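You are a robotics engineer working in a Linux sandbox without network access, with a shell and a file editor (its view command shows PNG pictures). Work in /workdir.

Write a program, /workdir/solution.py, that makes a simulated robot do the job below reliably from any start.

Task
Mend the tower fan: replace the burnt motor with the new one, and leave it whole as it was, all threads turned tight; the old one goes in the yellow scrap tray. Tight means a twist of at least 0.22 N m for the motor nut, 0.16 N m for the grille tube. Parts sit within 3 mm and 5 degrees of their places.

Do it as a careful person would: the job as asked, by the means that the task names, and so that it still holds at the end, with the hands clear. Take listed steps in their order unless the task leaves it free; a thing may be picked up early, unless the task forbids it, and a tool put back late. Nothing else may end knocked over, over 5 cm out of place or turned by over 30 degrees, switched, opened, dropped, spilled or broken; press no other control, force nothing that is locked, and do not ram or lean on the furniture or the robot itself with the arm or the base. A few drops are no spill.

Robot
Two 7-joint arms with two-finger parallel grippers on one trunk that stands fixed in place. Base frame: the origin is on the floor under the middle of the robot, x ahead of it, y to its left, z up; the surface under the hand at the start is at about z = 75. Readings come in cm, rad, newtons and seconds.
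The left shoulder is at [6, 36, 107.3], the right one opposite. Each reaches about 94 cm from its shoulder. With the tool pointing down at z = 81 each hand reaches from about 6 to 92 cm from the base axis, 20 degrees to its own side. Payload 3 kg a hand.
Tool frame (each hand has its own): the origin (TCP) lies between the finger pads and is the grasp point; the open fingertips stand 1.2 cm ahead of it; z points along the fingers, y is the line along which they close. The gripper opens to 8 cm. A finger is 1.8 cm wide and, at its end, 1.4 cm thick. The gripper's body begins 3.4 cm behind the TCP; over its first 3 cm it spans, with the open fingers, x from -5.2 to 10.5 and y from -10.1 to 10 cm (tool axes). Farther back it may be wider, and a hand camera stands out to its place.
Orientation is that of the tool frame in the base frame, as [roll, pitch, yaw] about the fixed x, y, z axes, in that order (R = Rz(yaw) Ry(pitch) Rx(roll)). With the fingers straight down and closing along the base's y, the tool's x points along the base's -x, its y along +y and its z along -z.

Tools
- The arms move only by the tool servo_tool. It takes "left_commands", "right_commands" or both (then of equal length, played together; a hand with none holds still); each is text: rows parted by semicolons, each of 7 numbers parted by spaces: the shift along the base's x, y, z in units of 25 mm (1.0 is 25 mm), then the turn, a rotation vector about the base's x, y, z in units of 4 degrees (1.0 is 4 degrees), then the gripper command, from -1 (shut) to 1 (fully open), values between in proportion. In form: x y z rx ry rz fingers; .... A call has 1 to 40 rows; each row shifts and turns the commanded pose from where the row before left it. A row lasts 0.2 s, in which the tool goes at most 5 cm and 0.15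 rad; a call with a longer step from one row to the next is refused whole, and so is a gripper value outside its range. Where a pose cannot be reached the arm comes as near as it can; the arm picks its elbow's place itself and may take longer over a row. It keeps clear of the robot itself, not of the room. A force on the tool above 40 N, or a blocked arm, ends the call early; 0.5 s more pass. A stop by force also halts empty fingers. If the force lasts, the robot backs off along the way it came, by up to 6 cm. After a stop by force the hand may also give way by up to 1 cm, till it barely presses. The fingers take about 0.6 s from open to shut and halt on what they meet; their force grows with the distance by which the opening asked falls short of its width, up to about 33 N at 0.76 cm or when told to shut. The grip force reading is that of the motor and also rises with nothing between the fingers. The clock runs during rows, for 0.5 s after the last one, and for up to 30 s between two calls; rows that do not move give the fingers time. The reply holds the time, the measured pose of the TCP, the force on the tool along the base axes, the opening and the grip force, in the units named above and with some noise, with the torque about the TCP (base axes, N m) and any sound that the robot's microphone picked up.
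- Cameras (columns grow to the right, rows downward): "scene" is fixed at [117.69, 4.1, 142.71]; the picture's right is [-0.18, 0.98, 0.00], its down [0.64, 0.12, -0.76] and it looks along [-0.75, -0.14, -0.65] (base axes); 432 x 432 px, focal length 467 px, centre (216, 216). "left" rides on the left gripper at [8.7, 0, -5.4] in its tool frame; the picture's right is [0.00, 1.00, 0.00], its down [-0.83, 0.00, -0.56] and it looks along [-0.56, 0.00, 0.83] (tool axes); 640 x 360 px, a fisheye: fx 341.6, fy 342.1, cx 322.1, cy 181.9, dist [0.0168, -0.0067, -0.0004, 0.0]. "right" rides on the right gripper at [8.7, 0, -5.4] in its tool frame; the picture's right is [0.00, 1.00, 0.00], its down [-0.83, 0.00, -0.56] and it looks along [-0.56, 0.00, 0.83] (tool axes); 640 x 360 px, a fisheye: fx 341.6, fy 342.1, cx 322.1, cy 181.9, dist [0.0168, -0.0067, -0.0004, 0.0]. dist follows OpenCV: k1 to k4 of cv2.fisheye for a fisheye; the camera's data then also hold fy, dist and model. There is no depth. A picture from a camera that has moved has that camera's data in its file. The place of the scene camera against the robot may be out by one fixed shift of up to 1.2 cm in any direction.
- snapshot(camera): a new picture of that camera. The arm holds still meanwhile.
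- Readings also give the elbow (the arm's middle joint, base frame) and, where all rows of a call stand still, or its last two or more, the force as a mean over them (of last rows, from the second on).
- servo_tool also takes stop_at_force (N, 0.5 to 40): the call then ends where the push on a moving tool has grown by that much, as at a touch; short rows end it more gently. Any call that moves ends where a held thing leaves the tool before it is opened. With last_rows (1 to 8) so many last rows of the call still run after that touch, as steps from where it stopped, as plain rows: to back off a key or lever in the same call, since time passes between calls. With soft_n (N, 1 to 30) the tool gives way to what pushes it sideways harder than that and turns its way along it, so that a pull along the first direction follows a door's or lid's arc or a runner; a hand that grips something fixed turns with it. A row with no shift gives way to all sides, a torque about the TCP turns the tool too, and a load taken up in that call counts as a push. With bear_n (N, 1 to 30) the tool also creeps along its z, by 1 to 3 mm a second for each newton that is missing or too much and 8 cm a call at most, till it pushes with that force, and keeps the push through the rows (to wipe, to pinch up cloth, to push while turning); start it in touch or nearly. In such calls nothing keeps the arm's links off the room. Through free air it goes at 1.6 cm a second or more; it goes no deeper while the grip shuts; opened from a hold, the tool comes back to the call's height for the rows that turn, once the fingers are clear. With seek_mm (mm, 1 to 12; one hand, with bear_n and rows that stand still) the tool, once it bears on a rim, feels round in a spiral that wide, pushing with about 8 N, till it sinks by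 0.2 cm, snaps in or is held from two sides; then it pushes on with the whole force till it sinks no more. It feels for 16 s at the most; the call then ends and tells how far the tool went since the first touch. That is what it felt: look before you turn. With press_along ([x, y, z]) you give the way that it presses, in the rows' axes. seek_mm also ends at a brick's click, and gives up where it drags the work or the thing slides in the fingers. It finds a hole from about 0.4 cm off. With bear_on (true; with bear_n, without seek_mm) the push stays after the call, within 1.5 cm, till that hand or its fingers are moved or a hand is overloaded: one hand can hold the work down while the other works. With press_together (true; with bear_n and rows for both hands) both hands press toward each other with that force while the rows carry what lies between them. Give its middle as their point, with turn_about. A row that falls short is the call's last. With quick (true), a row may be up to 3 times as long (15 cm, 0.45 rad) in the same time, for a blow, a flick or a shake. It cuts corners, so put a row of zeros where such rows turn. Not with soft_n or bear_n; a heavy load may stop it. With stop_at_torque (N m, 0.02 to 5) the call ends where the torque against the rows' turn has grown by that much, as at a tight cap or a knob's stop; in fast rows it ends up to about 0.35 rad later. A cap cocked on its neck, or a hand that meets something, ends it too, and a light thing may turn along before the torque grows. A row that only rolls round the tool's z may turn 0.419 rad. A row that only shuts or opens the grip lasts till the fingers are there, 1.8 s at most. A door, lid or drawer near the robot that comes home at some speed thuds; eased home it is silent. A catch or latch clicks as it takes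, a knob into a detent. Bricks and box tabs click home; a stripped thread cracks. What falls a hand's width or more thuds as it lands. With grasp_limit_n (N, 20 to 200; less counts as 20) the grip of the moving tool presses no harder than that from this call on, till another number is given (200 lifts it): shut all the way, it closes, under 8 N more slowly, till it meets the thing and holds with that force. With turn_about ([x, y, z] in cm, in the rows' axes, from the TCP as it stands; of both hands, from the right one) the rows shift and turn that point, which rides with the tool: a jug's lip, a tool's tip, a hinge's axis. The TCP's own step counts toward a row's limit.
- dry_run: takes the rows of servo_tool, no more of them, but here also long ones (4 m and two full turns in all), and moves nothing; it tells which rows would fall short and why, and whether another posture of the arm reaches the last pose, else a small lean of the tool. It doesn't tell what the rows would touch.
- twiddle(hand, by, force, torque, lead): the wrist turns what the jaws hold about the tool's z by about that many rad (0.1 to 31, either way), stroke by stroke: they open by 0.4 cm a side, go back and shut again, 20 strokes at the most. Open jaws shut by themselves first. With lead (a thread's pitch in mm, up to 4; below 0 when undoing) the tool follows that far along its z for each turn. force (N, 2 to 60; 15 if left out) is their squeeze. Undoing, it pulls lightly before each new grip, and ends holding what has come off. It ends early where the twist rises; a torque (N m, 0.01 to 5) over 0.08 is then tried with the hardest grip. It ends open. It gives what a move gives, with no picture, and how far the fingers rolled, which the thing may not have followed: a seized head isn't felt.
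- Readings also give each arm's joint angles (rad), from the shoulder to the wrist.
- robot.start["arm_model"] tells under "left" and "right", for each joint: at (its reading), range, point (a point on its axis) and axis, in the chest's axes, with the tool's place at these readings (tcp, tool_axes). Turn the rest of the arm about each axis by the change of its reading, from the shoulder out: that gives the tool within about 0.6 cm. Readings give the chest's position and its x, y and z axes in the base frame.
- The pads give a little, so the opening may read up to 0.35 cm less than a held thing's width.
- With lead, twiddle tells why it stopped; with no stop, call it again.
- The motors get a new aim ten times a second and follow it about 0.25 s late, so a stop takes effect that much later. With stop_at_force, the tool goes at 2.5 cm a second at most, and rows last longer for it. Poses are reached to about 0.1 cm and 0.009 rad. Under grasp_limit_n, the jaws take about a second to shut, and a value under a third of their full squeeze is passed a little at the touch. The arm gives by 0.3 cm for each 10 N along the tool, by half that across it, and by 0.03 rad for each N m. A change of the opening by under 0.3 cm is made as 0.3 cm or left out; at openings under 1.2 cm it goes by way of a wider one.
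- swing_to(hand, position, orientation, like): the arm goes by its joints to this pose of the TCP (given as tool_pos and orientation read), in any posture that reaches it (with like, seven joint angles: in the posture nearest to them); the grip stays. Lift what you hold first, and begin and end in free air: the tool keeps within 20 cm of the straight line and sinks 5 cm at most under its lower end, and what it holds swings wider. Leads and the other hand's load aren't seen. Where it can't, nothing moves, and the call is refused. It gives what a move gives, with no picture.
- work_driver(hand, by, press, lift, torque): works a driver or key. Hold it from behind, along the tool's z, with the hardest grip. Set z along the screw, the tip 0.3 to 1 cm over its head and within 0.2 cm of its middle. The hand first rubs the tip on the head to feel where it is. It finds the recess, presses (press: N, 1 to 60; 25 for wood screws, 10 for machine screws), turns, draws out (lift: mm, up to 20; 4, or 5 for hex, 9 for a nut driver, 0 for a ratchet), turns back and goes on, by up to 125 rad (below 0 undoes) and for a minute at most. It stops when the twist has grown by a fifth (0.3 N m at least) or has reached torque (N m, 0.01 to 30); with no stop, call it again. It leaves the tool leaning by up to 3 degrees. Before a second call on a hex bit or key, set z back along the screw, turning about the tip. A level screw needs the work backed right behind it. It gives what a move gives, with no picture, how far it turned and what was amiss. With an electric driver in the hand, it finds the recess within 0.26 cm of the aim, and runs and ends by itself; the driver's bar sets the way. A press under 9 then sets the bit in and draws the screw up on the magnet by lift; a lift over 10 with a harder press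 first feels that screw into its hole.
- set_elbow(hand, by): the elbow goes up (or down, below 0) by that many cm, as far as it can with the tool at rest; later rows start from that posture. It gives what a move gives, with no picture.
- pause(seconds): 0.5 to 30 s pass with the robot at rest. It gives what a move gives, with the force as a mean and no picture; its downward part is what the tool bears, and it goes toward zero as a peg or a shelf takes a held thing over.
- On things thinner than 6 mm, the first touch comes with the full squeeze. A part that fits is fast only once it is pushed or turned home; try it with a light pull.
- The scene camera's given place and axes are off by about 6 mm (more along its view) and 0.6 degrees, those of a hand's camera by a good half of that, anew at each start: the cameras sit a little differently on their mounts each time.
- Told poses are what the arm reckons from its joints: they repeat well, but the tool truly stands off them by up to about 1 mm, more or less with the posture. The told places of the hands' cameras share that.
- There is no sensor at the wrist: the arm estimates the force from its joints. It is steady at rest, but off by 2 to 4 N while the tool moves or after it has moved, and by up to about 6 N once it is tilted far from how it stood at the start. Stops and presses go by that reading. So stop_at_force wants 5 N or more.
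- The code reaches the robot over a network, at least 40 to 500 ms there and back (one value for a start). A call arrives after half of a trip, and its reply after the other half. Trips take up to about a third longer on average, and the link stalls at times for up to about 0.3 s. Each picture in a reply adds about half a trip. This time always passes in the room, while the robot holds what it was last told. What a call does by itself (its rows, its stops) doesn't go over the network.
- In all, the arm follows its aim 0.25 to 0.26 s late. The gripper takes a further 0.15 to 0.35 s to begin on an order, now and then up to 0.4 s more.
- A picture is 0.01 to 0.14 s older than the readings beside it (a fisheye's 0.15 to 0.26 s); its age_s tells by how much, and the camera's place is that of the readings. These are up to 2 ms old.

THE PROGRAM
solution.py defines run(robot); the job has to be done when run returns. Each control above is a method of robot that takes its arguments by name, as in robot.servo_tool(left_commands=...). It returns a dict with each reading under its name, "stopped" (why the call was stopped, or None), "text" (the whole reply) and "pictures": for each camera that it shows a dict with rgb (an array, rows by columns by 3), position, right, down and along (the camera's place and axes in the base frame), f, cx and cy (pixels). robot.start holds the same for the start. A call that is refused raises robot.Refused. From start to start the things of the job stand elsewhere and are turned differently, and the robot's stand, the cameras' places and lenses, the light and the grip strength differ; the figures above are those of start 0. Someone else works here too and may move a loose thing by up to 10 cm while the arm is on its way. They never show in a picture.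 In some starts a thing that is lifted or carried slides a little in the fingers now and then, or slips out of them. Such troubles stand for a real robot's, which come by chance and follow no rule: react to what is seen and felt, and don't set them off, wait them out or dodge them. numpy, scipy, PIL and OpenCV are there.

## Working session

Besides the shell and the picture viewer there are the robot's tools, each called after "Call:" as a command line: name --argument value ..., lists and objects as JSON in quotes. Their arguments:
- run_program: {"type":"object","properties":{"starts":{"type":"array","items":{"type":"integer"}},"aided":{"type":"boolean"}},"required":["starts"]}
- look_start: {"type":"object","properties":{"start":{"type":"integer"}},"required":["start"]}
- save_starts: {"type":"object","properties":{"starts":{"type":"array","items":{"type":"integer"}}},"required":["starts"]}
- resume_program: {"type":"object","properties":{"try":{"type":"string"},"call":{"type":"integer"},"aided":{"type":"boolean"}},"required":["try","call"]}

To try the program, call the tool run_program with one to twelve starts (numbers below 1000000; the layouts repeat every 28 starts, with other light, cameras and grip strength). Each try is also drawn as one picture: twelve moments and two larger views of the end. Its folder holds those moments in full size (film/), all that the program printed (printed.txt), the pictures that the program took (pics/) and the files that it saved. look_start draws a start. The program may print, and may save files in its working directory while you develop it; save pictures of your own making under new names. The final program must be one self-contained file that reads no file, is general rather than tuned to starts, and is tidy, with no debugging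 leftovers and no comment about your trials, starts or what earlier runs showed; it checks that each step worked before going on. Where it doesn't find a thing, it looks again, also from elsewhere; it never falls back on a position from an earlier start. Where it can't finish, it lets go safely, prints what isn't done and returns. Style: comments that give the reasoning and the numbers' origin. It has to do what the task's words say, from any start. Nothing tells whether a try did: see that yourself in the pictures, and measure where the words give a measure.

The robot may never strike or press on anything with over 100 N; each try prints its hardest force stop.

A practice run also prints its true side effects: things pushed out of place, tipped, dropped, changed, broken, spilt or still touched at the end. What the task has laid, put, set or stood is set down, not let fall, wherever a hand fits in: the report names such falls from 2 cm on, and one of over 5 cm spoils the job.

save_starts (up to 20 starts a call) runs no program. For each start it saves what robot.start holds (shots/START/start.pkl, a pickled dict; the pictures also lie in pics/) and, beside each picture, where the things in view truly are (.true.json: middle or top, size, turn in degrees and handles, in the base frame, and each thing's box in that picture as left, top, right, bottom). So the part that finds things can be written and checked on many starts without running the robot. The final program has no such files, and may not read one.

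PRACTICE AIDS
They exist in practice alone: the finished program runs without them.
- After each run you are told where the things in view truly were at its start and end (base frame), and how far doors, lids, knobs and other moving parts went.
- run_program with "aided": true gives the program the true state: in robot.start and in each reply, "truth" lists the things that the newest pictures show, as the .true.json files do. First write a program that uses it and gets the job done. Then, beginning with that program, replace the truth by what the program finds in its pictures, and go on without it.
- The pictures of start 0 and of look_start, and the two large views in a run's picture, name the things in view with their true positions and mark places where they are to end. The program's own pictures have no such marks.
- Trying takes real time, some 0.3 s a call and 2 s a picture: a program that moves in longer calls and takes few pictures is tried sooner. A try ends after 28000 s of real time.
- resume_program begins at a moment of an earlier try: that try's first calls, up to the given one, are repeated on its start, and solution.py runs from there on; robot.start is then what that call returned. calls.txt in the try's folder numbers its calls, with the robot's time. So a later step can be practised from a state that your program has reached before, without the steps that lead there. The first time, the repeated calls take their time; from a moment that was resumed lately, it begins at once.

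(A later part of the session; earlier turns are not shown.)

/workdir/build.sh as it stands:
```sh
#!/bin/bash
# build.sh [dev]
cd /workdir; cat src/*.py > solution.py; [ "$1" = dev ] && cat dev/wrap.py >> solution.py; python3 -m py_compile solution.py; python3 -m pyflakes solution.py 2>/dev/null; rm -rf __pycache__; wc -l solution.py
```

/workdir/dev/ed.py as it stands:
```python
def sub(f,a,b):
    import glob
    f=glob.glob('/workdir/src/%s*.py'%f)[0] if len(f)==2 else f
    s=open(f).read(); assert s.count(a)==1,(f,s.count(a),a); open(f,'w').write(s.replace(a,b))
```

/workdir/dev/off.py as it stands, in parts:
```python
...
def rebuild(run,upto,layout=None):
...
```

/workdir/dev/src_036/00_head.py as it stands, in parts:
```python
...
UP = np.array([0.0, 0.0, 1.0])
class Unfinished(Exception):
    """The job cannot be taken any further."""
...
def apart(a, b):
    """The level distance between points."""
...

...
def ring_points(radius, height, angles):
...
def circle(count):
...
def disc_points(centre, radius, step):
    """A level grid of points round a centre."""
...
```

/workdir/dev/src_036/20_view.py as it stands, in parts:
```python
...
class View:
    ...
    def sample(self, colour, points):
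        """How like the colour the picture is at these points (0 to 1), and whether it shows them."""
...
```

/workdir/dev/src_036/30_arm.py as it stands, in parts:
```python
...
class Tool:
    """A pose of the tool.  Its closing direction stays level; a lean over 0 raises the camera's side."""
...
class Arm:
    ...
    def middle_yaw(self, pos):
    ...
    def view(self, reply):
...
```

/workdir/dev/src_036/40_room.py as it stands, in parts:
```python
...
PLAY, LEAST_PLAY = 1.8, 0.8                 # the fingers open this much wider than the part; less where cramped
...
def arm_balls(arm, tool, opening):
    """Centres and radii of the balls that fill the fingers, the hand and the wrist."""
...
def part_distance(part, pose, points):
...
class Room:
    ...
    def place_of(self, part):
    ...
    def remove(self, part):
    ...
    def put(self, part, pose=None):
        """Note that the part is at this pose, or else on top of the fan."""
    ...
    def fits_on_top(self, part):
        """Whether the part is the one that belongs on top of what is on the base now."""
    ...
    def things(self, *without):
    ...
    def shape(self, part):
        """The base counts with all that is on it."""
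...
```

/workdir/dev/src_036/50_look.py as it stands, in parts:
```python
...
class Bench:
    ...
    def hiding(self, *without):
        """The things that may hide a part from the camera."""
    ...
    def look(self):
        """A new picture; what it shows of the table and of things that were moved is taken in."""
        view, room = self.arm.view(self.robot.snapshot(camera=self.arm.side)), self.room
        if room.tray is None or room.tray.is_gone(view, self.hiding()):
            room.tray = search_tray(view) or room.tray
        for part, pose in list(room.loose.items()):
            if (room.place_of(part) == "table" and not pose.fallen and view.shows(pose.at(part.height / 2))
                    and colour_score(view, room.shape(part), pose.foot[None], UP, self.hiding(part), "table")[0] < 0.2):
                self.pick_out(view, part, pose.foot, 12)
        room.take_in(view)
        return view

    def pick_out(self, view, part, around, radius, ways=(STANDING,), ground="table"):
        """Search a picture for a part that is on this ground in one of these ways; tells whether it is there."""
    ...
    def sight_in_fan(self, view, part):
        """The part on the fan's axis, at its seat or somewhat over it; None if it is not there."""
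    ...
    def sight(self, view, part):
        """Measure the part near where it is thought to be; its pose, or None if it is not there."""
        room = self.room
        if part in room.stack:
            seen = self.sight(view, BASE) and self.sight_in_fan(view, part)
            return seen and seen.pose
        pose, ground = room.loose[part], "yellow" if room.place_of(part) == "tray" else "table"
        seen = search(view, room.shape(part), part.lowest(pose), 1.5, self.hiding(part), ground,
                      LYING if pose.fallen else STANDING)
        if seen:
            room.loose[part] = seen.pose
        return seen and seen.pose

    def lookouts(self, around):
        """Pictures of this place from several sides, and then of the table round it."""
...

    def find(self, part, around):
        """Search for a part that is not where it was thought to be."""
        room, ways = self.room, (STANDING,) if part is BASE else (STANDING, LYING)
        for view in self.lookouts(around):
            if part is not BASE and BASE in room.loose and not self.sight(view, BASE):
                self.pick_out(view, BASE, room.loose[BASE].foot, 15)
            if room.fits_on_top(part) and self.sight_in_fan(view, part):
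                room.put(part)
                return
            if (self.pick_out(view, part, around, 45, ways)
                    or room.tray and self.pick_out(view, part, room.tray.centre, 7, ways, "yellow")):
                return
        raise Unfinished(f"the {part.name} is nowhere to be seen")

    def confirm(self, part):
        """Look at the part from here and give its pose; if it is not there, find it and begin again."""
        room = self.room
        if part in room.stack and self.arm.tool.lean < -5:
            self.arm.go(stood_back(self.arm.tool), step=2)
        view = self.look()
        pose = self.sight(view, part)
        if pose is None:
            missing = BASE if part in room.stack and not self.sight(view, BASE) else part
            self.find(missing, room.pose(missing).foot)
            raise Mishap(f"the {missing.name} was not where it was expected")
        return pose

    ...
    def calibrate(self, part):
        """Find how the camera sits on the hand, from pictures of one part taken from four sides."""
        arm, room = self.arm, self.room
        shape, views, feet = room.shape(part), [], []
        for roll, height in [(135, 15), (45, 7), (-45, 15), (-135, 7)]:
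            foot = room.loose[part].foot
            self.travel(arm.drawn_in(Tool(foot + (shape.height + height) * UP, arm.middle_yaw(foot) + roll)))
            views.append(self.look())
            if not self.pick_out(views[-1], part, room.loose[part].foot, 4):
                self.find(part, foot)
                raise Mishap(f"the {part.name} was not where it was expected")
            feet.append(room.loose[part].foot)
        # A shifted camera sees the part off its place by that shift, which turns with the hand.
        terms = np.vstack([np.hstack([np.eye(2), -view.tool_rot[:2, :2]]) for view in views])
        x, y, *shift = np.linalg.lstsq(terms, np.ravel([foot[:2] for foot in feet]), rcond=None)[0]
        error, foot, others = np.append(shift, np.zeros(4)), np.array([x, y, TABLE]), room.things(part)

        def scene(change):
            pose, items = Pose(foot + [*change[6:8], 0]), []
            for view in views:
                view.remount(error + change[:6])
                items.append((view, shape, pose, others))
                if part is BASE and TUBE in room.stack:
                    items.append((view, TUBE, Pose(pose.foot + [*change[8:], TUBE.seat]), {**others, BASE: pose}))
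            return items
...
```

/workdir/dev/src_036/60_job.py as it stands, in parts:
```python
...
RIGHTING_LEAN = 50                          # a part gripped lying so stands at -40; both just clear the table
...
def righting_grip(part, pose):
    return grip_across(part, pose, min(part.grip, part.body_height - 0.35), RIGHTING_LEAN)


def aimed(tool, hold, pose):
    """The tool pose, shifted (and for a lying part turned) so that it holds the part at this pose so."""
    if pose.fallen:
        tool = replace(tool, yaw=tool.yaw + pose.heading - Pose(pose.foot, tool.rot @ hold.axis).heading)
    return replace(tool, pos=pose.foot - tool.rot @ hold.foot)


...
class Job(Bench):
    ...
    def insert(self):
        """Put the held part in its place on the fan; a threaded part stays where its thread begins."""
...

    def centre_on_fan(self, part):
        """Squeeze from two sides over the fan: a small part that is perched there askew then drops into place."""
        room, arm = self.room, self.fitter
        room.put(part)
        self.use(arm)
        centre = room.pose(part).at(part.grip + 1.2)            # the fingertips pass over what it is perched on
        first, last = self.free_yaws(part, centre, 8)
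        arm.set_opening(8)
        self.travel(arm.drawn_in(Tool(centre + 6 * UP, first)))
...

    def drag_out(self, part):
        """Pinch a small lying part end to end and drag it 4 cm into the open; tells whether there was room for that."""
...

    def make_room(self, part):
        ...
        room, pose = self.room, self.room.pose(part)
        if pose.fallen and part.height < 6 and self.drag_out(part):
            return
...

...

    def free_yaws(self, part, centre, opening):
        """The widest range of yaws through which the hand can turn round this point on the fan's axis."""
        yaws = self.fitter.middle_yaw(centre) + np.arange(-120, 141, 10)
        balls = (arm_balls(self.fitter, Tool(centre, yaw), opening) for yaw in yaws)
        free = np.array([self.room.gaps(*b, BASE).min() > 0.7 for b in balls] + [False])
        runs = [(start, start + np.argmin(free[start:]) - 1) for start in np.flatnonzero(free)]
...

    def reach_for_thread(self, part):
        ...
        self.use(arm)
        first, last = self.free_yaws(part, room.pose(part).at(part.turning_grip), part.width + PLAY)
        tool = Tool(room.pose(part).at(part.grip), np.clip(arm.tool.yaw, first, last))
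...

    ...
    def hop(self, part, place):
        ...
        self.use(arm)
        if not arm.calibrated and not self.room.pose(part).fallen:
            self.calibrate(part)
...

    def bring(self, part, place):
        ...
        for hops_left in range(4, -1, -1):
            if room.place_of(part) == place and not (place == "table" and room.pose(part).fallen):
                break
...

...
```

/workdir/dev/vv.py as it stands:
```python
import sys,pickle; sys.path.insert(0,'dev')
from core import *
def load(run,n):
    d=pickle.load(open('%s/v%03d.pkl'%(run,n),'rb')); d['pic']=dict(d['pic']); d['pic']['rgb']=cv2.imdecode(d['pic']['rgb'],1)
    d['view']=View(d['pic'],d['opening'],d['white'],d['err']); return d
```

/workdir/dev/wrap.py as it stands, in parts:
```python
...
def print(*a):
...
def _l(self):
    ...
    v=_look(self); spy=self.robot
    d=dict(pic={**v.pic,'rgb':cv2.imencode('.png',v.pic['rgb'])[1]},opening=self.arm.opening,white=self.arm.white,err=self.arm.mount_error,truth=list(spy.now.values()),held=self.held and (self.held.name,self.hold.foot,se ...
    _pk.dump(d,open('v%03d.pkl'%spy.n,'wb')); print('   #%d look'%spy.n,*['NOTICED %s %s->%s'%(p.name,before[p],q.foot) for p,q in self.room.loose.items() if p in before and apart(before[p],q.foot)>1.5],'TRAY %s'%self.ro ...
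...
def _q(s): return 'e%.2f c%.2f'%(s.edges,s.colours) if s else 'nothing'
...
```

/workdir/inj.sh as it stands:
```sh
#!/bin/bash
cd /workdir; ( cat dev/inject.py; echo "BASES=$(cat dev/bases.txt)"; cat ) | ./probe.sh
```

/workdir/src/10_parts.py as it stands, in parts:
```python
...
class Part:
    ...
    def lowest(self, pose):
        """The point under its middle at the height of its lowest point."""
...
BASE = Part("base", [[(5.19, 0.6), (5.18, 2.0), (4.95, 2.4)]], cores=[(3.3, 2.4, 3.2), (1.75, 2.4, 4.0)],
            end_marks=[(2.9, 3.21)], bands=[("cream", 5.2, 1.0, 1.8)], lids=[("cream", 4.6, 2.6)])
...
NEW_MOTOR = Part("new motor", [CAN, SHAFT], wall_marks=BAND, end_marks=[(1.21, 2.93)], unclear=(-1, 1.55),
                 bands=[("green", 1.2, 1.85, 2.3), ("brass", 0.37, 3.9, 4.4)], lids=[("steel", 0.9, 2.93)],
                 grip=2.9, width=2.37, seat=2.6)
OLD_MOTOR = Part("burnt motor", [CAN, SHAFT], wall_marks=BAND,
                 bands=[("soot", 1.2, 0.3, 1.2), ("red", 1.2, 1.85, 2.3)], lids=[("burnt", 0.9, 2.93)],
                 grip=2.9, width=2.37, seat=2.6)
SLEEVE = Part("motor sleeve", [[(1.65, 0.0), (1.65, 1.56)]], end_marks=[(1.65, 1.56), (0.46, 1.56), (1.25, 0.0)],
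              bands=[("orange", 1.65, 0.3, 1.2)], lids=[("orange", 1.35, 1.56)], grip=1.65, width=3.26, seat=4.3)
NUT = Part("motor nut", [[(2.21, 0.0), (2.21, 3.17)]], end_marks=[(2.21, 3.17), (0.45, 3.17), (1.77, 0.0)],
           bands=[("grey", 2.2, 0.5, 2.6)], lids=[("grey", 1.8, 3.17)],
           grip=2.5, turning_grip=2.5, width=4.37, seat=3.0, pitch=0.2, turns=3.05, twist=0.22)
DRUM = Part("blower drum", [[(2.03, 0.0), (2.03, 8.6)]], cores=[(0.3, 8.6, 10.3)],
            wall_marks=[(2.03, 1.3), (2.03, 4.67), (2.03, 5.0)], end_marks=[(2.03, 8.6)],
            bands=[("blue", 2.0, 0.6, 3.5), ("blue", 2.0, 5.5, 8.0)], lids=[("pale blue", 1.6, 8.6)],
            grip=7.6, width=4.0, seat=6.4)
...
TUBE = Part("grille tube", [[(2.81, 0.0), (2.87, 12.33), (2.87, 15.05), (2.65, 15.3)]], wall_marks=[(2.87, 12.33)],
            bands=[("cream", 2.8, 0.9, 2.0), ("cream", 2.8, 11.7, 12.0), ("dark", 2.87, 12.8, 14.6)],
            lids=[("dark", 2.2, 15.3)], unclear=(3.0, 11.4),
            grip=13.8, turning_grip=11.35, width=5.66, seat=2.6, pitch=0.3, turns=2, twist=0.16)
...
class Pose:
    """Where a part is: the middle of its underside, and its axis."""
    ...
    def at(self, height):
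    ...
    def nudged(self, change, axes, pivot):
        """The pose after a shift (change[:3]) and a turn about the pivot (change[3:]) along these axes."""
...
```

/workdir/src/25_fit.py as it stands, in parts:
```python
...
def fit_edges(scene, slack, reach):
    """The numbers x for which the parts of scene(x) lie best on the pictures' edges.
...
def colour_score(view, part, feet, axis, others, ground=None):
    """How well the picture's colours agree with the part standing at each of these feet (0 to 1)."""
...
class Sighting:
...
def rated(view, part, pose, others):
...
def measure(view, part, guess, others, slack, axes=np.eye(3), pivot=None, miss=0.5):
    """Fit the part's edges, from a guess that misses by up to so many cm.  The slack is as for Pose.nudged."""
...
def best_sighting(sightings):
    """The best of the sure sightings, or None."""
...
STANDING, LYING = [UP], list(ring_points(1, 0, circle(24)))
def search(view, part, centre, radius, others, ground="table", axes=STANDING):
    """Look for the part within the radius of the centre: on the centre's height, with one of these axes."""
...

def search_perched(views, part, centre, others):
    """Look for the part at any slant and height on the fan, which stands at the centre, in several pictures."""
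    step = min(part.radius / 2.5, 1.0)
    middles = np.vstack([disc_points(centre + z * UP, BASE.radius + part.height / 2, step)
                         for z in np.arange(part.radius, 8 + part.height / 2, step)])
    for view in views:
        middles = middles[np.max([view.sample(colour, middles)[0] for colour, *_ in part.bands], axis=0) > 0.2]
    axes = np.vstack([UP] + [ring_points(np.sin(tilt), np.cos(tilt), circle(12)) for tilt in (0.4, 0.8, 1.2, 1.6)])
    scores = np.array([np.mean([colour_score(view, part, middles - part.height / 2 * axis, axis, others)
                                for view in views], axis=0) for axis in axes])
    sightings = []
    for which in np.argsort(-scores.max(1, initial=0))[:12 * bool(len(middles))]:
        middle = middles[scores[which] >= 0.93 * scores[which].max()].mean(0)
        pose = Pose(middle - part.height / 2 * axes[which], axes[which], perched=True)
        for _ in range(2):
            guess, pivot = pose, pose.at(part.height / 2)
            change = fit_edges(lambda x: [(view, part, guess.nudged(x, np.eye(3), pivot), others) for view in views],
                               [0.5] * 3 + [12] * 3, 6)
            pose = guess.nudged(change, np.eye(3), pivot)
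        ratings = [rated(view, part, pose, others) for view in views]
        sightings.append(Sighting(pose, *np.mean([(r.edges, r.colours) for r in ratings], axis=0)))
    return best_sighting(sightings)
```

```bash
cd /workdir; python3 - <<'E'
import sys; sys.path.insert(0,'dev')
from ed import sub
sub('25','''        middles = middles[np.max([view.sample(colour, middles)[0] for colour, *_ in part.bands], axis=0) > 0.2]
''','''        middles = middles[np.max([view.sample(colour, middles)[0] for colour, *_ in part.patches], axis=0) > 0.1]
''')
E
./build.sh; python3 dev/t17.py; python3 - <<'E'
import sys; sys.path.insert(0,'/workdir/dev')
from off import *
for run,ns,part,mid,tilt,head in [('036_start0',(155,157,159),OLD_MOTOR,[73.6,-13.2,81.4],0,0),('035_start21',(122,124,126),NUT,[76,4.6,81.4],39,-72)]:
    job,d=rebuild('runs/'+run,ns[-1]); room=job.room; room.remove(part)
    views=[load('runs/'+run,n)['view'] for n in ns]
    ax=ring_points(np.sin(np.radians(tilt)),np.cos(np.radians(tilt)),np.radians(head)); p=Pose(np.array(mid)-part.height/2*ax,ax)
    for v in views:
        s=measure(v,part,p,room.things(part),(.3,.3,.3,3,3,3),pivot=p.at(part.height/2)); print(run,'e%.2f c%.2f'%(s.edges,s.colours),[ '%s %.2f'%(c,v.sample(c,np.array([mid]))[0][0]) for c,*_ in part.patches])
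E
```

```text
1805 solution.py
036_start0 (155, 157, 159) burnt motor 2.4s e0.57 c0.61 mid [ 74.44 -12.98  78.82] tilt 38 head 23 [([73.6, -13.2, 81.4], 0)]
   in fan: [None, None, None]
036_start0 (182, 184, 186) burnt motor 3.5s e0.91 c0.88 mid [ 74.54 -11.37  80.34] tilt 56 head 91 [([74.6, -11.4, 80.4], 54)]
   in fan: [None, None, None]
036_start21 (129, 131, 133) motor nut 1.4s e0.91 c0.93 mid [75.65  4.84 81.35] tilt 37 head -81 [([75.7, 4.7, 81.4], 37)]
   in fan: [None, None, None]
035_start21 (122, 124, 126) motor nut 1.4s None [([76.0, 4.6, 81.4], 39)]
   in fan: [None, None, None]
035_start19 (198, 200, 202) new motor 27.4s None [([-49.9, 8.9, 1.2], 90)]
   in fan: [None, None, None]
036_start6 (188, 190, 192) new motor 7.5s None [([46.1, -14.7, 1.2], 90)]
   in fan: [None, None, None]
035_start19 (198, 200, 202) motor sleeve 0.1s None [([62.6, 10.7, 75.8], 180)]
035_start19 (198, 200, 202) motor nut 0.8s None [([72.1, 34.0, 76.6], 0)]
035_start19 (198, 200, 202) grille tube 5.4s None [([80.1, 20.2, 81.6], 0)]
035_start19 (198, 200, 202) blower drum 0.2s None [([66.1, 22.1, 80.1], 0)]
036_start0 e0.85 c0.83 ['soot 1.00', 'red 0.55', 'burnt 1.00']
036_start0 e0.90 c0.56 ['soot 1.00', 'red 0.77', 'burnt 0.99']
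036_start0 e0.98 c0.53 ['soot 0.97', 'red 0.85', 'burnt 1.00']
035_start21 e0.96 c0.92 ['grey 0.99', 'grey 0.99']
035_start21 e0.89 c0.93 ['grey 0.94', 'grey 0.94']
035_start21 e0.94 c0.95 ['grey 0.99', 'grey 0.99']
```

```bash
cd /workdir; python3 - <<'E'
s=open('src/25_fit.py').read()
i=s.index('def search_perched')
s=s[:i]+'''def search_perched(views, part, centre, others):
    """Look for the part at any slant and height on the fan, which stands at the centre, in several pictures."""
    step = min(part.radius / 2.5, 1.0)
    middles = np.vstack([disc_points(centre + z * UP, BASE.radius + part.height / 2, step)
                         for z in np.arange(part.radius, 8 + part.height / 2, step)])
    for other, pose in others.items():
        middles = middles[part_distance(other, pose, middles) > 0]
    for view in views:
        middles = middles[np.max([view.sample(colour, middles)[0] for colour, *_ in part.patches], axis=0) > 0.3]

    def fitted(pose):
        pivot = pose.at(part.height / 2)
        change = fit_edges(lambda x: [(view, part, pose.nudged(x, np.eye(3), pivot), others) for view in views],
                           [0.5] * 3 + [12] * 3, 7)
        ratings = [rated(view, part, pose.nudged(change, np.eye(3), pivot), others) for view in views]
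        return Sighting(ratings[0].pose, *np.mean([(r.edges, r.colours) for r in ratings], axis=0))

    sightings = []
    for axis in np.vstack([UP] + [ring_points(np.sin(tilt), np.cos(tilt), circle(12)) for tilt in (0.5, 1, 1.5)]):
        feet = middles - part.height / 2 * axis
        scores = np.mean([colour_score(view, part, feet, axis, others) for view in views], axis=0)
        if scores.max(initial=0) > 0.4:
            sightings.append(fitted(Pose(feet[scores >= 0.9 * scores.max()].mean(0), axis, perched=True)))
    seen = best_sighting(fitted(s.pose) for s in sorted(sightings, key=lambda s: -s.score)[:6])
    return seen if seen and seen.edges > 0.7 else None

'''
open('src/25_fit.py','w').write(s)
E
./build.sh; python3 dev/t17.py
```

```text
1808 solution.py
036_start0 (155, 157, 159) burnt motor 2.3s e0.91 c0.63 mid [ 73.6  -13.15  81.34] tilt 1 head -77 [([73.6, -13.2, 81.4], 0)]
   in fan: [None, None, None]
036_start0 (182, 184, 186) burnt motor 2.6s e0.92 c0.88 mid [ 74.54 -11.37  80.35] tilt 55 head 91 [([74.6, -11.4, 80.4], 54)]
   in fan: [None, None, None]
036_start21 (129, 131, 133) motor nut 1.9s e0.91 c0.93 mid [75.65  4.84 81.34] tilt 37 head -81 [([75.7, 4.7, 81.4], 37)]
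   in fan: [None, None, None]
035_start21 (122, 124, 126) motor nut 1.8s e0.93 c0.95 mid [75.89  4.67 81.3 ] tilt 39 head -73 [([76.0, 4.6, 81.4], 39)]
   in fan: [None, None, None]
035_start19 (198, 200, 202) new motor 4.1s None [([-49.9, 8.9, 1.2], 90)]
   in fan: [None, None, None]
036_start6 (188, 190, 192) new motor 0.7s None [([46.1, -14.7, 1.2], 90)]
   in fan: [None, None, None]
035_start19 (198, 200, 202) motor sleeve 0.1s None [([62.6, 10.7, 75.8], 180)]
035_start19 (198, 200, 202) motor nut 0.1s None [([72.1, 34.0, 76.6], 0)]
035_start19 (198, 200, 202) grille tube 2.9s None [([80.1, 20.2, 81.6], 0)]
035_start19 (198, 200, 202) blower drum 0.1s None [([66.1, 22.1, 80.1], 0)]
```

```bash
cd /workdir; python3 - <<'E'
import sys,re; sys.path.insert(0,'dev')
from ed import sub
sub('25','''    seen = best_sighting(fitted(s.pose) for s in sorted(sightings, key=lambda s: -s.score)[:6])
    return seen if seen and seen.edges > 0.7 else None
''','''    seen = best_sighting(fitted(s.pose) for s in sorted(sightings, key=lambda s: -s.score)[:6])
    if seen is None or seen.edges < 0.7:            # with so much freedom a wrong fit still gets 0.6
        return None
    return seen.pose if seen.pose.tilt > 8 else Pose(seen.pose.at(part.height / 2) - part.height / 2 * UP, UP, True)
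''')
sub('25','''    """Look for the part at any slant and height on the fan, which stands at the centre, in several pictures."""
''','''    """The pose of a part that rests at any slant on the fan at this centre, from several pictures; or None."""
''')
sub('50','''            if (room.place_of(part) == "table" and not pose.fallen and''','''            if (room.place_of(part) == "table" and not pose.upset and''')
sub('50','''        seen = search(view, room.shape(part), part.lowest(pose), 1.5, self.hiding(part), ground,
                      LYING if pose.fallen else STANDING)
''','''        if pose.perched:
            seen = best_sighting([measure(view, part, pose, self.hiding(part), (0.3, 0.3, 0.05, 0, 0, 0))])
        else:
            seen = search(view, room.shape(part), part.lowest(pose), 1.5, self.hiding(part), ground,
                          LYING if pose.fallen else STANDING)
''')
s=open('src/50_look.py').read()
i,j=s.index('    def find(self, part, around):'),s.index('    def confirm(self, part):')
s=s[:i]+'''    def pick_out_on_fan(self, views, part):
        """Search the pictures so far for a part that has dropped on the fan; tells whether it is there."""
        room, centre = self.room, self.room.loose[BASE].foot
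        perch = search_perched(views, part, centre, self.hiding(part)) if len(views) == 3 else None
        if perch and apart(perch.at(part.height / 2), centre) > 0.4:
            room.put(part, perch)
            return True
        # From one side a part that hangs askew may look nearly seated, so a faint sighting waits for three.
        seen = room.fits_on_top(part) and self.sight_in_fan(views[-1], part)
        if seen and (seen.edges > 0.8 or len(views) >= 3):
            room.put(part)
            return True
        return False

    def find(self, part, around):
        """Search for a part that is not where it was thought to be."""
        room, views, ways = self.room, [], (STANDING,) if part is BASE else (STANDING, LYING)
        for view in self.lookouts(around):
            views.append(view)
            if part is not BASE and BASE in room.loose:
                if not self.sight(view, BASE):
                    self.pick_out(view, BASE, room.loose[BASE].foot, 15)
                if self.pick_out_on_fan(views, part):
                    return
            if (self.pick_out(view, part, around, 45, ways)
                    or room.tray and self.pick_out(view, part, room.tray.centre, 7, ways, "yellow")):
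                return
        raise Unfinished(f"the {part.name} is nowhere to be seen")

'''+s[j:]
open('src/50_look.py','w').write(s)
s=open('src/60_job.py').read()
i,j=s.index('    def centre_on_fan'),s.index('    def drag_out')
s=s[:i]+s[j:]
open('src/60_job.py','w').write(s)
sub('60','''            try:
                self.find(part, foot)
            except Unfinished:
                if not room.fits_on_top(part) or part.height > 6:
                    raise
                self.centre_on_fan(part)
                self.find(part, foot)
''','''            self.find(part, foot)
''')
sub('60','''min(part.grip, part.body_height - 0.35), RIGHTING_LEAN)''','''min(part.grip, part.body_height - 0.35), RIGHTING_LEAN * pose.tilt / 90)''')
sub('60','''        if pose.fallen:
            # The burnt motor may''','''        if pose.tilt > 0:
            # The burnt motor may''')
sub('60','''        if pose.fallen and part.height < 6 and self.drag_out(part):''','''        if pose.fallen and not pose.perched and part.height < 6 and self.drag_out(part):''')
sub('60','''        if not arm.calibrated and not self.room.pose(part).fallen:''','''        if not arm.calibrated and not self.room.pose(part).upset:''')
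sub('60','''place == "table" and room.pose(part).fallen):''','''place == "table" and room.pose(part).upset):''')
sub('60','''        if pose.tilt > 0:''','''        if pose.tilt > 1:''')
sub('60','''    def free_yaws(self, part, centre, opening):
        """The widest range of yaws through which the hand can turn round this point on the fan's axis."""
        yaws = self.fitter.middle_yaw(centre) + np.arange(-120, 141, 10)
        balls = (arm_balls(self.fitter, Tool(centre, yaw), opening) for yaw in yaws)
''','''    def free_yaws(self, part):
        """The widest range of yaws through which the hand can turn round this part of the fan."""
        centre = self.room.pose(part).at(part.turning_grip)
        yaws = self.fitter.middle_yaw(centre) + np.arange(-120, 141, 10)
        balls = (arm_balls(self.fitter, Tool(centre, yaw), part.width + PLAY) for yaw in yaws)
''')
sub('60','''self.free_yaws(part, room.pose(part).at(part.turning_grip), part.width + PLAY)''','''self.free_yaws(part)''')
E
grep -n "fallen" src/*.py | cut -c1-150; sed -i 's/loose={p.name:(q.foot,q.axis) for/loose={p.name:(q.foot,q.axis,q.perched) for/' dev/wrap.py
cat >> dev/wrap.py <<'E'
_sp=search_perched
def search_perched(views,part,*a):
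    p=_sp(views,part,*a); print('      perched',part.name,p and (p.at(part.height/2),round(p.tilt),round(p.heading)),_q(_lastS[0])); return p
E
./build.sh; ./inj.sh <<'E'
SEED=0
O,N,S,U,D,T=OLD_MOTOR,NEW_MOTOR,SLEEVE,NUT,DRUM,TUBE
DROPS={0:[(O,1,4.5,1.2,0),(N,0,4.5,0,35)],
 21:[(U,1,5.5,1.5,0)],
 1:[(O,1,3,1.6,0)],
 2:[(S,1,3.5,0.9,0),(O,1,3,2.2,0)],
 3:[(U,1,5,1.0,0),(O,1,3,3,0)],
 4:[(S,1,3.5,1.6,0),(O,1,3,0.8,0)],
 9:[(U,1,5,2.0,0)],
 13:[(D,1,2.5,0.6,0),(O,1,3,4,0)]}
E
```

```text
src/10_parts.py:135:    def fallen(self):
src/10_parts.py:140:        return self.fallen or self.perched
src/50_look.py:95:        if not seen or seen.score < 0.4 or seen.pose.fallen and seen.edges < 0.6:
src/50_look.py:121:                          LYING if pose.fallen else STANDING)
src/60_job.py:36:    if pose.fallen:
src/60_job.py:110:                if self.held_pose(tools[0]).fallen and part is not OLD_MOTOR:
src/60_job.py:191:        if self.room.pose(part).fallen:
src/60_job.py:200:        if pose.fallen:
src/60_job.py:278:            axis = unit(pose.axis * [1, 1, 0]) if pose.fallen else UP
src/60_job.py:410:        if pose.fallen and not pose.perched and part.height < 6 and self.drag_out(part):
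1807 solution.py
```

Call:
run_program --starts '[0,21,1,2,3,4,9,13]' --aided true

```text
start 0: the program ran to its end; ended at 390 s after 210 calls; force stops 0; side effects: tf burnt was dropped, not set down; picture: runs/037_start0/film.png
truly, at the start (base frame, cm): tower fan base middle [74.4, -12.4, 77.0], turned 161.0 degrees; new motor middle [50.3, 11.0, 77.4], turned 161.0 degrees; blower drum middle [74.4, -12.4, 86.5], turned 161.0 degrees; grille tube middle [74.4, -12.4, 84.2], turned 161.0 degrees; top cap middle [74.4, -12.4, 91.5], turned 161.0 degrees; yellow scrap tray top [45.3, -7.2, 75.4], turned -153.0 degrees; tower fan leaflet middle [61.6, -33.8, 88.3], turned 173.0 degrees
truly, at the end (base frame, cm): tower fan base middle [74.5, -12.4, 77.0], turned 170.0 degrees; new motor middle [50.3, 11.0, 77.4], turned 161.0 degrees; motor sleeve middle [58.1, -1.9, 75.8], turned -146.0 degrees; blower drum middle [38.0, 6.0, 80.1], turned -159.0 degrees; motor nut middle [62.1, -11.9, 76.6], turned 26.0 degrees; grille tube middle [70.1, 4.0, 81.6], turned 10.0 degrees; top cap middle [70.1, 4.1, 88.9], turned 10.0 degrees; burnt motor middle [65.4, -23.1, 76.2], turned 100.0 degrees; yellow scrap tray top [45.3, -7.2, 75.4], turned -153.0 degrees; tower fan leaflet middle [61.1, -38.4, 88.3], turned 169.0 degrees; yellow scrap tray middle [45.3, -7.2, 76.7], turned -153.0 degrees
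[148] INJECTED drop of burnt motor (1, 4.5, 1.2, 0)
[150] again: it slipped out of the fingers
[161] again: the hand did not get down round the burnt motor
[169] again: the hand did not get down round the burnt motor
[177] again: the hand did not get down round the burnt motor
[185] again: the hand did not get down round the burnt motor
[193] again: the hand did not get down round the burnt motor
[201] again: the hand did not get down round the burnt motor
[209] again: the hand did not get down round the burnt motor
[209] Not done: putting the burnt motor in the tray, and all that follows it (Unfinished('the hand did not get down round the burnt motor')).
[210] REAL 628 s, cpu 21 s, calls 210, pics 37

start 21: the program ran to its end; ended at 728 s after 376 calls; force stops 0; side effects: none; picture: runs/037_start21/film.png
truly, at the start (base frame, cm): tower fan base middle [75.6, 5.7, 77.0], turned -139.0 degrees; new motor middle [62.8, -11.2, 77.4], turned 63.0 degrees; blower drum middle [75.6, 5.7, 86.5], turned -139.0 degrees; grille tube middle [75.6, 5.7, 84.2], turned -139.0 degrees; top cap middle [75.6, 5.7, 91.5], turned -139.0 degrees; yellow scrap tray top [74.4, -15.1, 75.4], turned -88.0 degrees; yellow scrap tray middle [74.4, -15.1, 76.7], turned -88.0 degrees
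truly, at the end (base frame, cm): tower fan base middle [75.6, 5.9, 77.0], turned -150.0 degrees; blower drum middle [75.6, 5.9, 86.5], turned -146.0 degrees; grille tube middle [75.6, 5.9, 84.2], turned -1.0 degrees; top cap middle [75.6, 5.9, 91.5], turned -2.0 degrees; burnt motor middle [74.2, -15.0, 77.8], turned 105.0 degrees; yellow scrap tray top [74.4, -15.1, 75.4], turned -88.0 degrees
[116] INJECTED drop of motor nut (1, 5.5, 1.5, 0)
[118] again: it slipped out of the fingers
[204] again: the new motor has been moved
[375] The fan is mended.
[376] REAL 1378 s, cpu 21 s, calls 376, pics 74

start 1: the program ran to its end; ended at 360 s after 192 calls; force stops 0; side effects: none; picture: runs/037_start1/film.png
truly, at the start (base frame, cm): tower fan base middle [74.3, 4.8, 77.0], turned -137.0 degrees; new motor middle [68.3, 20.1, 77.4], turned -168.0 degrees; blower drum middle [74.3, 4.8, 86.5], turned -137.0 degrees; grille tube middle [74.3, 4.8, 84.2], turned -137.0 degrees; top cap middle [74.3, 4.8, 91.5], turned -137.0 degrees; yellow scrap tray top [54.6, 0.3, 75.4], turned -122.0 degrees; yellow scrap tray middle [54.6, 0.3, 76.7], turned -122.0 degrees
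truly, at the end (base frame, cm): tower fan base middle [74.7, 4.8, 77.0], turned -128.0 degrees; new motor middle [68.3, 20.1, 77.4], turned -168.0 degrees; motor sleeve middle [80.0, 31.9, 75.8], turned -151.0 degrees; blower drum middle [80.0, 19.9, 80.1], turned -117.0 degrees; motor nut middle [72.0, 29.9, 76.6], turned -13.0 degrees; grille tube middle [57.8, -16.0, 81.6], turned -76.0 degrees; top cap middle [57.8, -16.0, 88.9], turned -75.0 degrees; burnt motor middle [62.5, 7.1, 76.2], turned -103.0 degrees; yellow scrap tray top [54.6, 0.3, 75.4], turned -122.0 degrees
[150] INJECTED drop of burnt motor (1, 3, 1.6, 0)
[152] again: it slipped out of the fingers
[156] again: the hand has no room at the burnt motor
[173] again: the hand has no room at the burnt motor
[189] again: the hand has no room at the burnt motor
[191] Not done: putting the burnt motor in the tray, and all that follows it (Unfinished('no hand gets at the burnt motor')).
[192] REAL 618 s, cpu 11 s, calls 192, pics 38

start 2: the program ran to its end; ended at 467 s after 227 calls; force stops 0; side effects: none; picture: runs/037_start2/film.png
truly, at the start (base frame, cm): tower fan base middle [73.9, 12.1, 77.0], turned -81.0 degrees; new motor middle [64.0, 0.3, 77.4], turned 99.0 degrees; blower drum middle [73.9, 12.1, 86.5], turned -81.0 degrees; grille tube middle [73.9, 12.1, 84.2], turned -81.0 degrees; top cap middle [73.9, 12.1, 91.5], turned -81.0 degrees; yellow scrap tray top [80.3, -10.0, 75.4], turned -64.0 degrees
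truly, at the end (base frame, cm): tower fan base middle [74.0, 12.4, 77.0], turned -80.0 degrees; new motor middle [64.0, 0.3, 77.4], turned 99.0 degrees; motor sleeve middle [73.8, 12.9, 81.5], turned -77.0 degrees; blower drum middle [66.2, 25.9, 80.1], turned -70.0 degrees; motor nut middle [72.3, 40.1, 76.6], turned 145.0 degrees; grille tube middle [80.1, 28.0, 81.6], turned 71.0 degrees; top cap middle [80.1, 27.9, 88.9], turned 71.0 degrees; burnt motor middle [74.0, 12.4, 80.0], turned -80.0 degrees; yellow scrap tray top [80.3, -10.0, 75.4], turned -64.0 degrees
[133] INJECTED drop of motor sleeve (1, 3.5, 0.9, 0)
[135] again: it slipped out of the fingers
[152] again: there is no room for the motor sleeve in the table
[166] again: the motor sleeve was not where it was expected
[175] again: there is no room for the motor sleeve in the table
[189] again: the motor sleeve was not where it was expected
[198] again: there is no room for the motor sleeve in the table
[212] again: the motor sleeve was not where it was expected
[221] again: there is no room for the motor sleeve in the table
[221] Not done: taking off the motor sleeve, and all that follows it (Unfinished('there is no room for the motor sleeve in the table')).
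[227] REAL 687 s, cpu 27 s, calls 227, pics 48

start 3: the program ran to its end; ended at 397 s after 190 calls; force stops 0; side effects: none; picture: runs/037_start3/film.png
truly, at the start (base frame, cm): tower fan base middle [77.0, 13.6, 77.0], turned -151.0 degrees; new motor middle [63.4, 12.8, 77.4], turned 68.0 degrees; blower drum middle [77.0, 13.6, 86.5], turned -151.0 degrees; grille tube middle [77.0, 13.6, 84.2], turned -151.0 degrees; top cap middle [77.0, 13.6, 91.5], turned -151.0 degrees; yellow scrap tray top [59.5, -8.2, 75.4], turned -170.0 degrees; yellow scrap tray middle [59.5, -8.2, 76.7], turned -170.0 degrees
truly, at the end (base frame, cm): tower fan base middle [76.9, 13.3, 77.0], turned -151.0 degrees; new motor middle [63.4, 12.8, 77.4], turned 68.0 degrees; motor sleeve middle [70.0, 3.9, 75.8], turned 140.0 degrees; blower drum middle [80.1, 36.1, 80.1], turned -133.0 degrees; motor nut middle [56.3, 18.0, 76.6], turned 36.0 degrees; grille tube middle [68.1, 28.0, 81.6], turned -4.0 degrees; top cap middle [68.1, 28.0, 88.9], turned -4.0 degrees; burnt motor middle [132.8, 65.9, 76.2], turned 42.0 degrees; yellow scrap tray top [59.5, -8.2, 75.4], turned -170.0 degrees
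[116] INJECTED drop of motor nut (1, 5, 1.0, 0)
[118] again: it slipped out of the fingers
[171] INJECTED drop of burnt motor (1, 3, 3, 0)
[173] again: it slipped out of the fingers
[189] Not done: putting the burnt motor in the tray, and all that follows it (Unfinished('the burnt motor is nowhere to be seen')).
[190] REAL 651 s, cpu 38 s, calls 190, pics 42

start 4: the program ran to its end; ended at 428 s after 192 calls; force stops 0; side effects: none; picture: runs/037_start4/film.png
truly, at the start (base frame, cm): tower fan base middle [73.5, 18.3, 77.0], turned -117.0 degrees; new motor middle [65.1, 27.5, 77.4], turned 106.0 degrees; blower drum middle [73.5, 18.3, 86.5], turned -117.0 degrees; grille tube middle [73.5, 18.3, 84.2], turned -117.0 degrees; top cap middle [73.5, 18.3, 91.5], turned -117.0 degrees; yellow scrap tray top [66.0, -9.6, 75.4], turned -107.0 degrees; yellow scrap tray middle [66.0, -9.6, 76.7], turned -107.0 degrees
truly, at the end (base frame, cm): tower fan base middle [73.8, 18.1, 77.0], turned -116.0 degrees; new motor middle [65.1, 27.5, 77.4], turned 106.0 degrees; motor sleeve middle [88.2, 16.3, 75.8], turned -97.0 degrees; blower drum middle [57.9, 14.0, 80.1], turned -124.0 degrees; motor nut middle [70.0, 5.9, 76.6], turned -43.0 degrees; grille tube middle [80.0, 34.1, 81.6], turned 33.0 degrees; top cap middle [80.0, 34.1, 88.9], turned 33.0 degrees; burnt motor middle [74.9, 18.7, 80.3], turned -86.0 degrees; yellow scrap tray top [66.0, -9.6, 75.4], turned -107.0 degrees
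[133] INJECTED drop of motor sleeve (1, 3.5, 1.6, 0)
[135] again: it slipped out of the fingers
[153] INJECTED drop of burnt motor (1, 3, 0.8, 0)
[155] again: it slipped out of the fingers
[173] again: there is no room for the burnt motor in the table
[174] again: there is no room for the burnt motor in the table
[175] again: there is no room for the burnt motor in the table
[176] again: there is no room for the burnt motor in the table
[177] again: there is no room for the burnt motor in the table
[178] again: there is no room for the burnt motor in the table
[179] again: there is no room for the burnt motor in the table
[179] Not done: putting the burnt motor in the tray, and all that follows it (Unfinished('there is no room for the burnt motor in the table')).
[180] again: there is no room for the burnt motor in the table
[181] again: there is no room for the burnt motor in the table
[182] again: there is no room for the burnt motor in the table
[183] again: there is no room for the burnt motor in the table
[184] again: there is no room for the burnt motor in the table
[185] again: there is no room for the burnt motor in the table
[186] again: there is no room for the burnt motor in the table
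[187] again: there is no room for the burnt motor in the table
[192] REAL 683 s, cpu 54 s, calls 192, pics 35

start 9: the program ran to its end; ended at 757 s after 386 calls; force stops 0; side effects: none; picture: runs/037_start9/film.png
truly, at the start (base frame, cm): tower fan base middle [79.2, 10.6, 77.0], turned -96.0 degrees; new motor middle [78.3, -5.4, 77.4], turned -17.0 degrees; blower drum middle [79.2, 10.6, 86.5], turned -96.0 degrees; grille tube middle [79.2, 10.6, 84.2], turned -96.0 degrees; top cap middle [79.2, 10.6, 91.5], turned -96.0 degrees; yellow scrap tray top [79.8, -19.7, 75.4], turned -121.0 degrees; yellow scrap tray middle [79.8, -19.7, 76.7], turned -121.0 degrees
truly, at the end (base frame, cm): tower fan base middle [79.3, 9.8, 77.0], turned -114.0 degrees; blower drum middle [79.3, 9.8, 86.5], turned -107.0 degrees; grille tube middle [79.3, 9.8, 84.2], turned 52.0 degrees; top cap middle [79.3, 9.8, 91.5], turned 52.0 degrees; burnt motor middle [79.7, -19.4, 77.8], turned 174.0 degrees; yellow scrap tray top [79.9, -19.7, 75.4], turned -121.0 degrees
[117] INJECTED drop of motor nut (1, 5, 2.0, 0)
[119] again: it slipped out of the fingers
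[385] The fan is mended.
[386] REAL 1397 s, cpu 17 s, calls 386, pics 75

start 13: the program ran to its end; ended at 744 s after 383 calls; force stops 0; side effects: none; picture: runs/037_start13/film.png
truly, at the start (base frame, cm): tower fan base middle [66.1, 15.8, 77.0], turned -137.0 degrees; new motor middle [76.4, 27.1, 77.4], turned -55.0 degrees; blower drum middle [66.1, 15.8, 86.5], turned -137.0 degrees; grille tube middle [66.1, 15.8, 84.2], turned -137.0 degrees; top cap middle [66.1, 15.8, 91.5], turned -137.0 degrees; yellow scrap tray top [75.4, -4.5, 75.4], turned -129.0 degrees; yellow scrap tray middle [75.4, -4.5, 76.7], turned -129.0 degrees
truly, at the end (base frame, cm): tower fan base middle [66.6, 16.2, 77.0], turned -140.0 degrees; blower drum middle [66.6, 16.3, 86.5], turned -34.0 degrees; grille tube middle [66.6, 16.2, 84.2], turned 21.0 degrees; top cap middle [66.6, 16.2, 91.5], turned 19.0 degrees; burnt motor middle [74.4, -3.9, 76.6], turned -121.0 degrees; yellow scrap tray top [75.4, -4.5, 75.4], turned -129.0 degrees
[67] INJECTED drop of blower drum (1, 2.5, 0.6, 0)
[69] again: it slipped out of the fingers
[188] INJECTED drop of burnt motor (1, 3, 4, 0)
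[190] again: it slipped out of the fingers
[382] The fan is mended.
[383] REAL 1375 s, cpu 23 s, calls 383, pics 73
```

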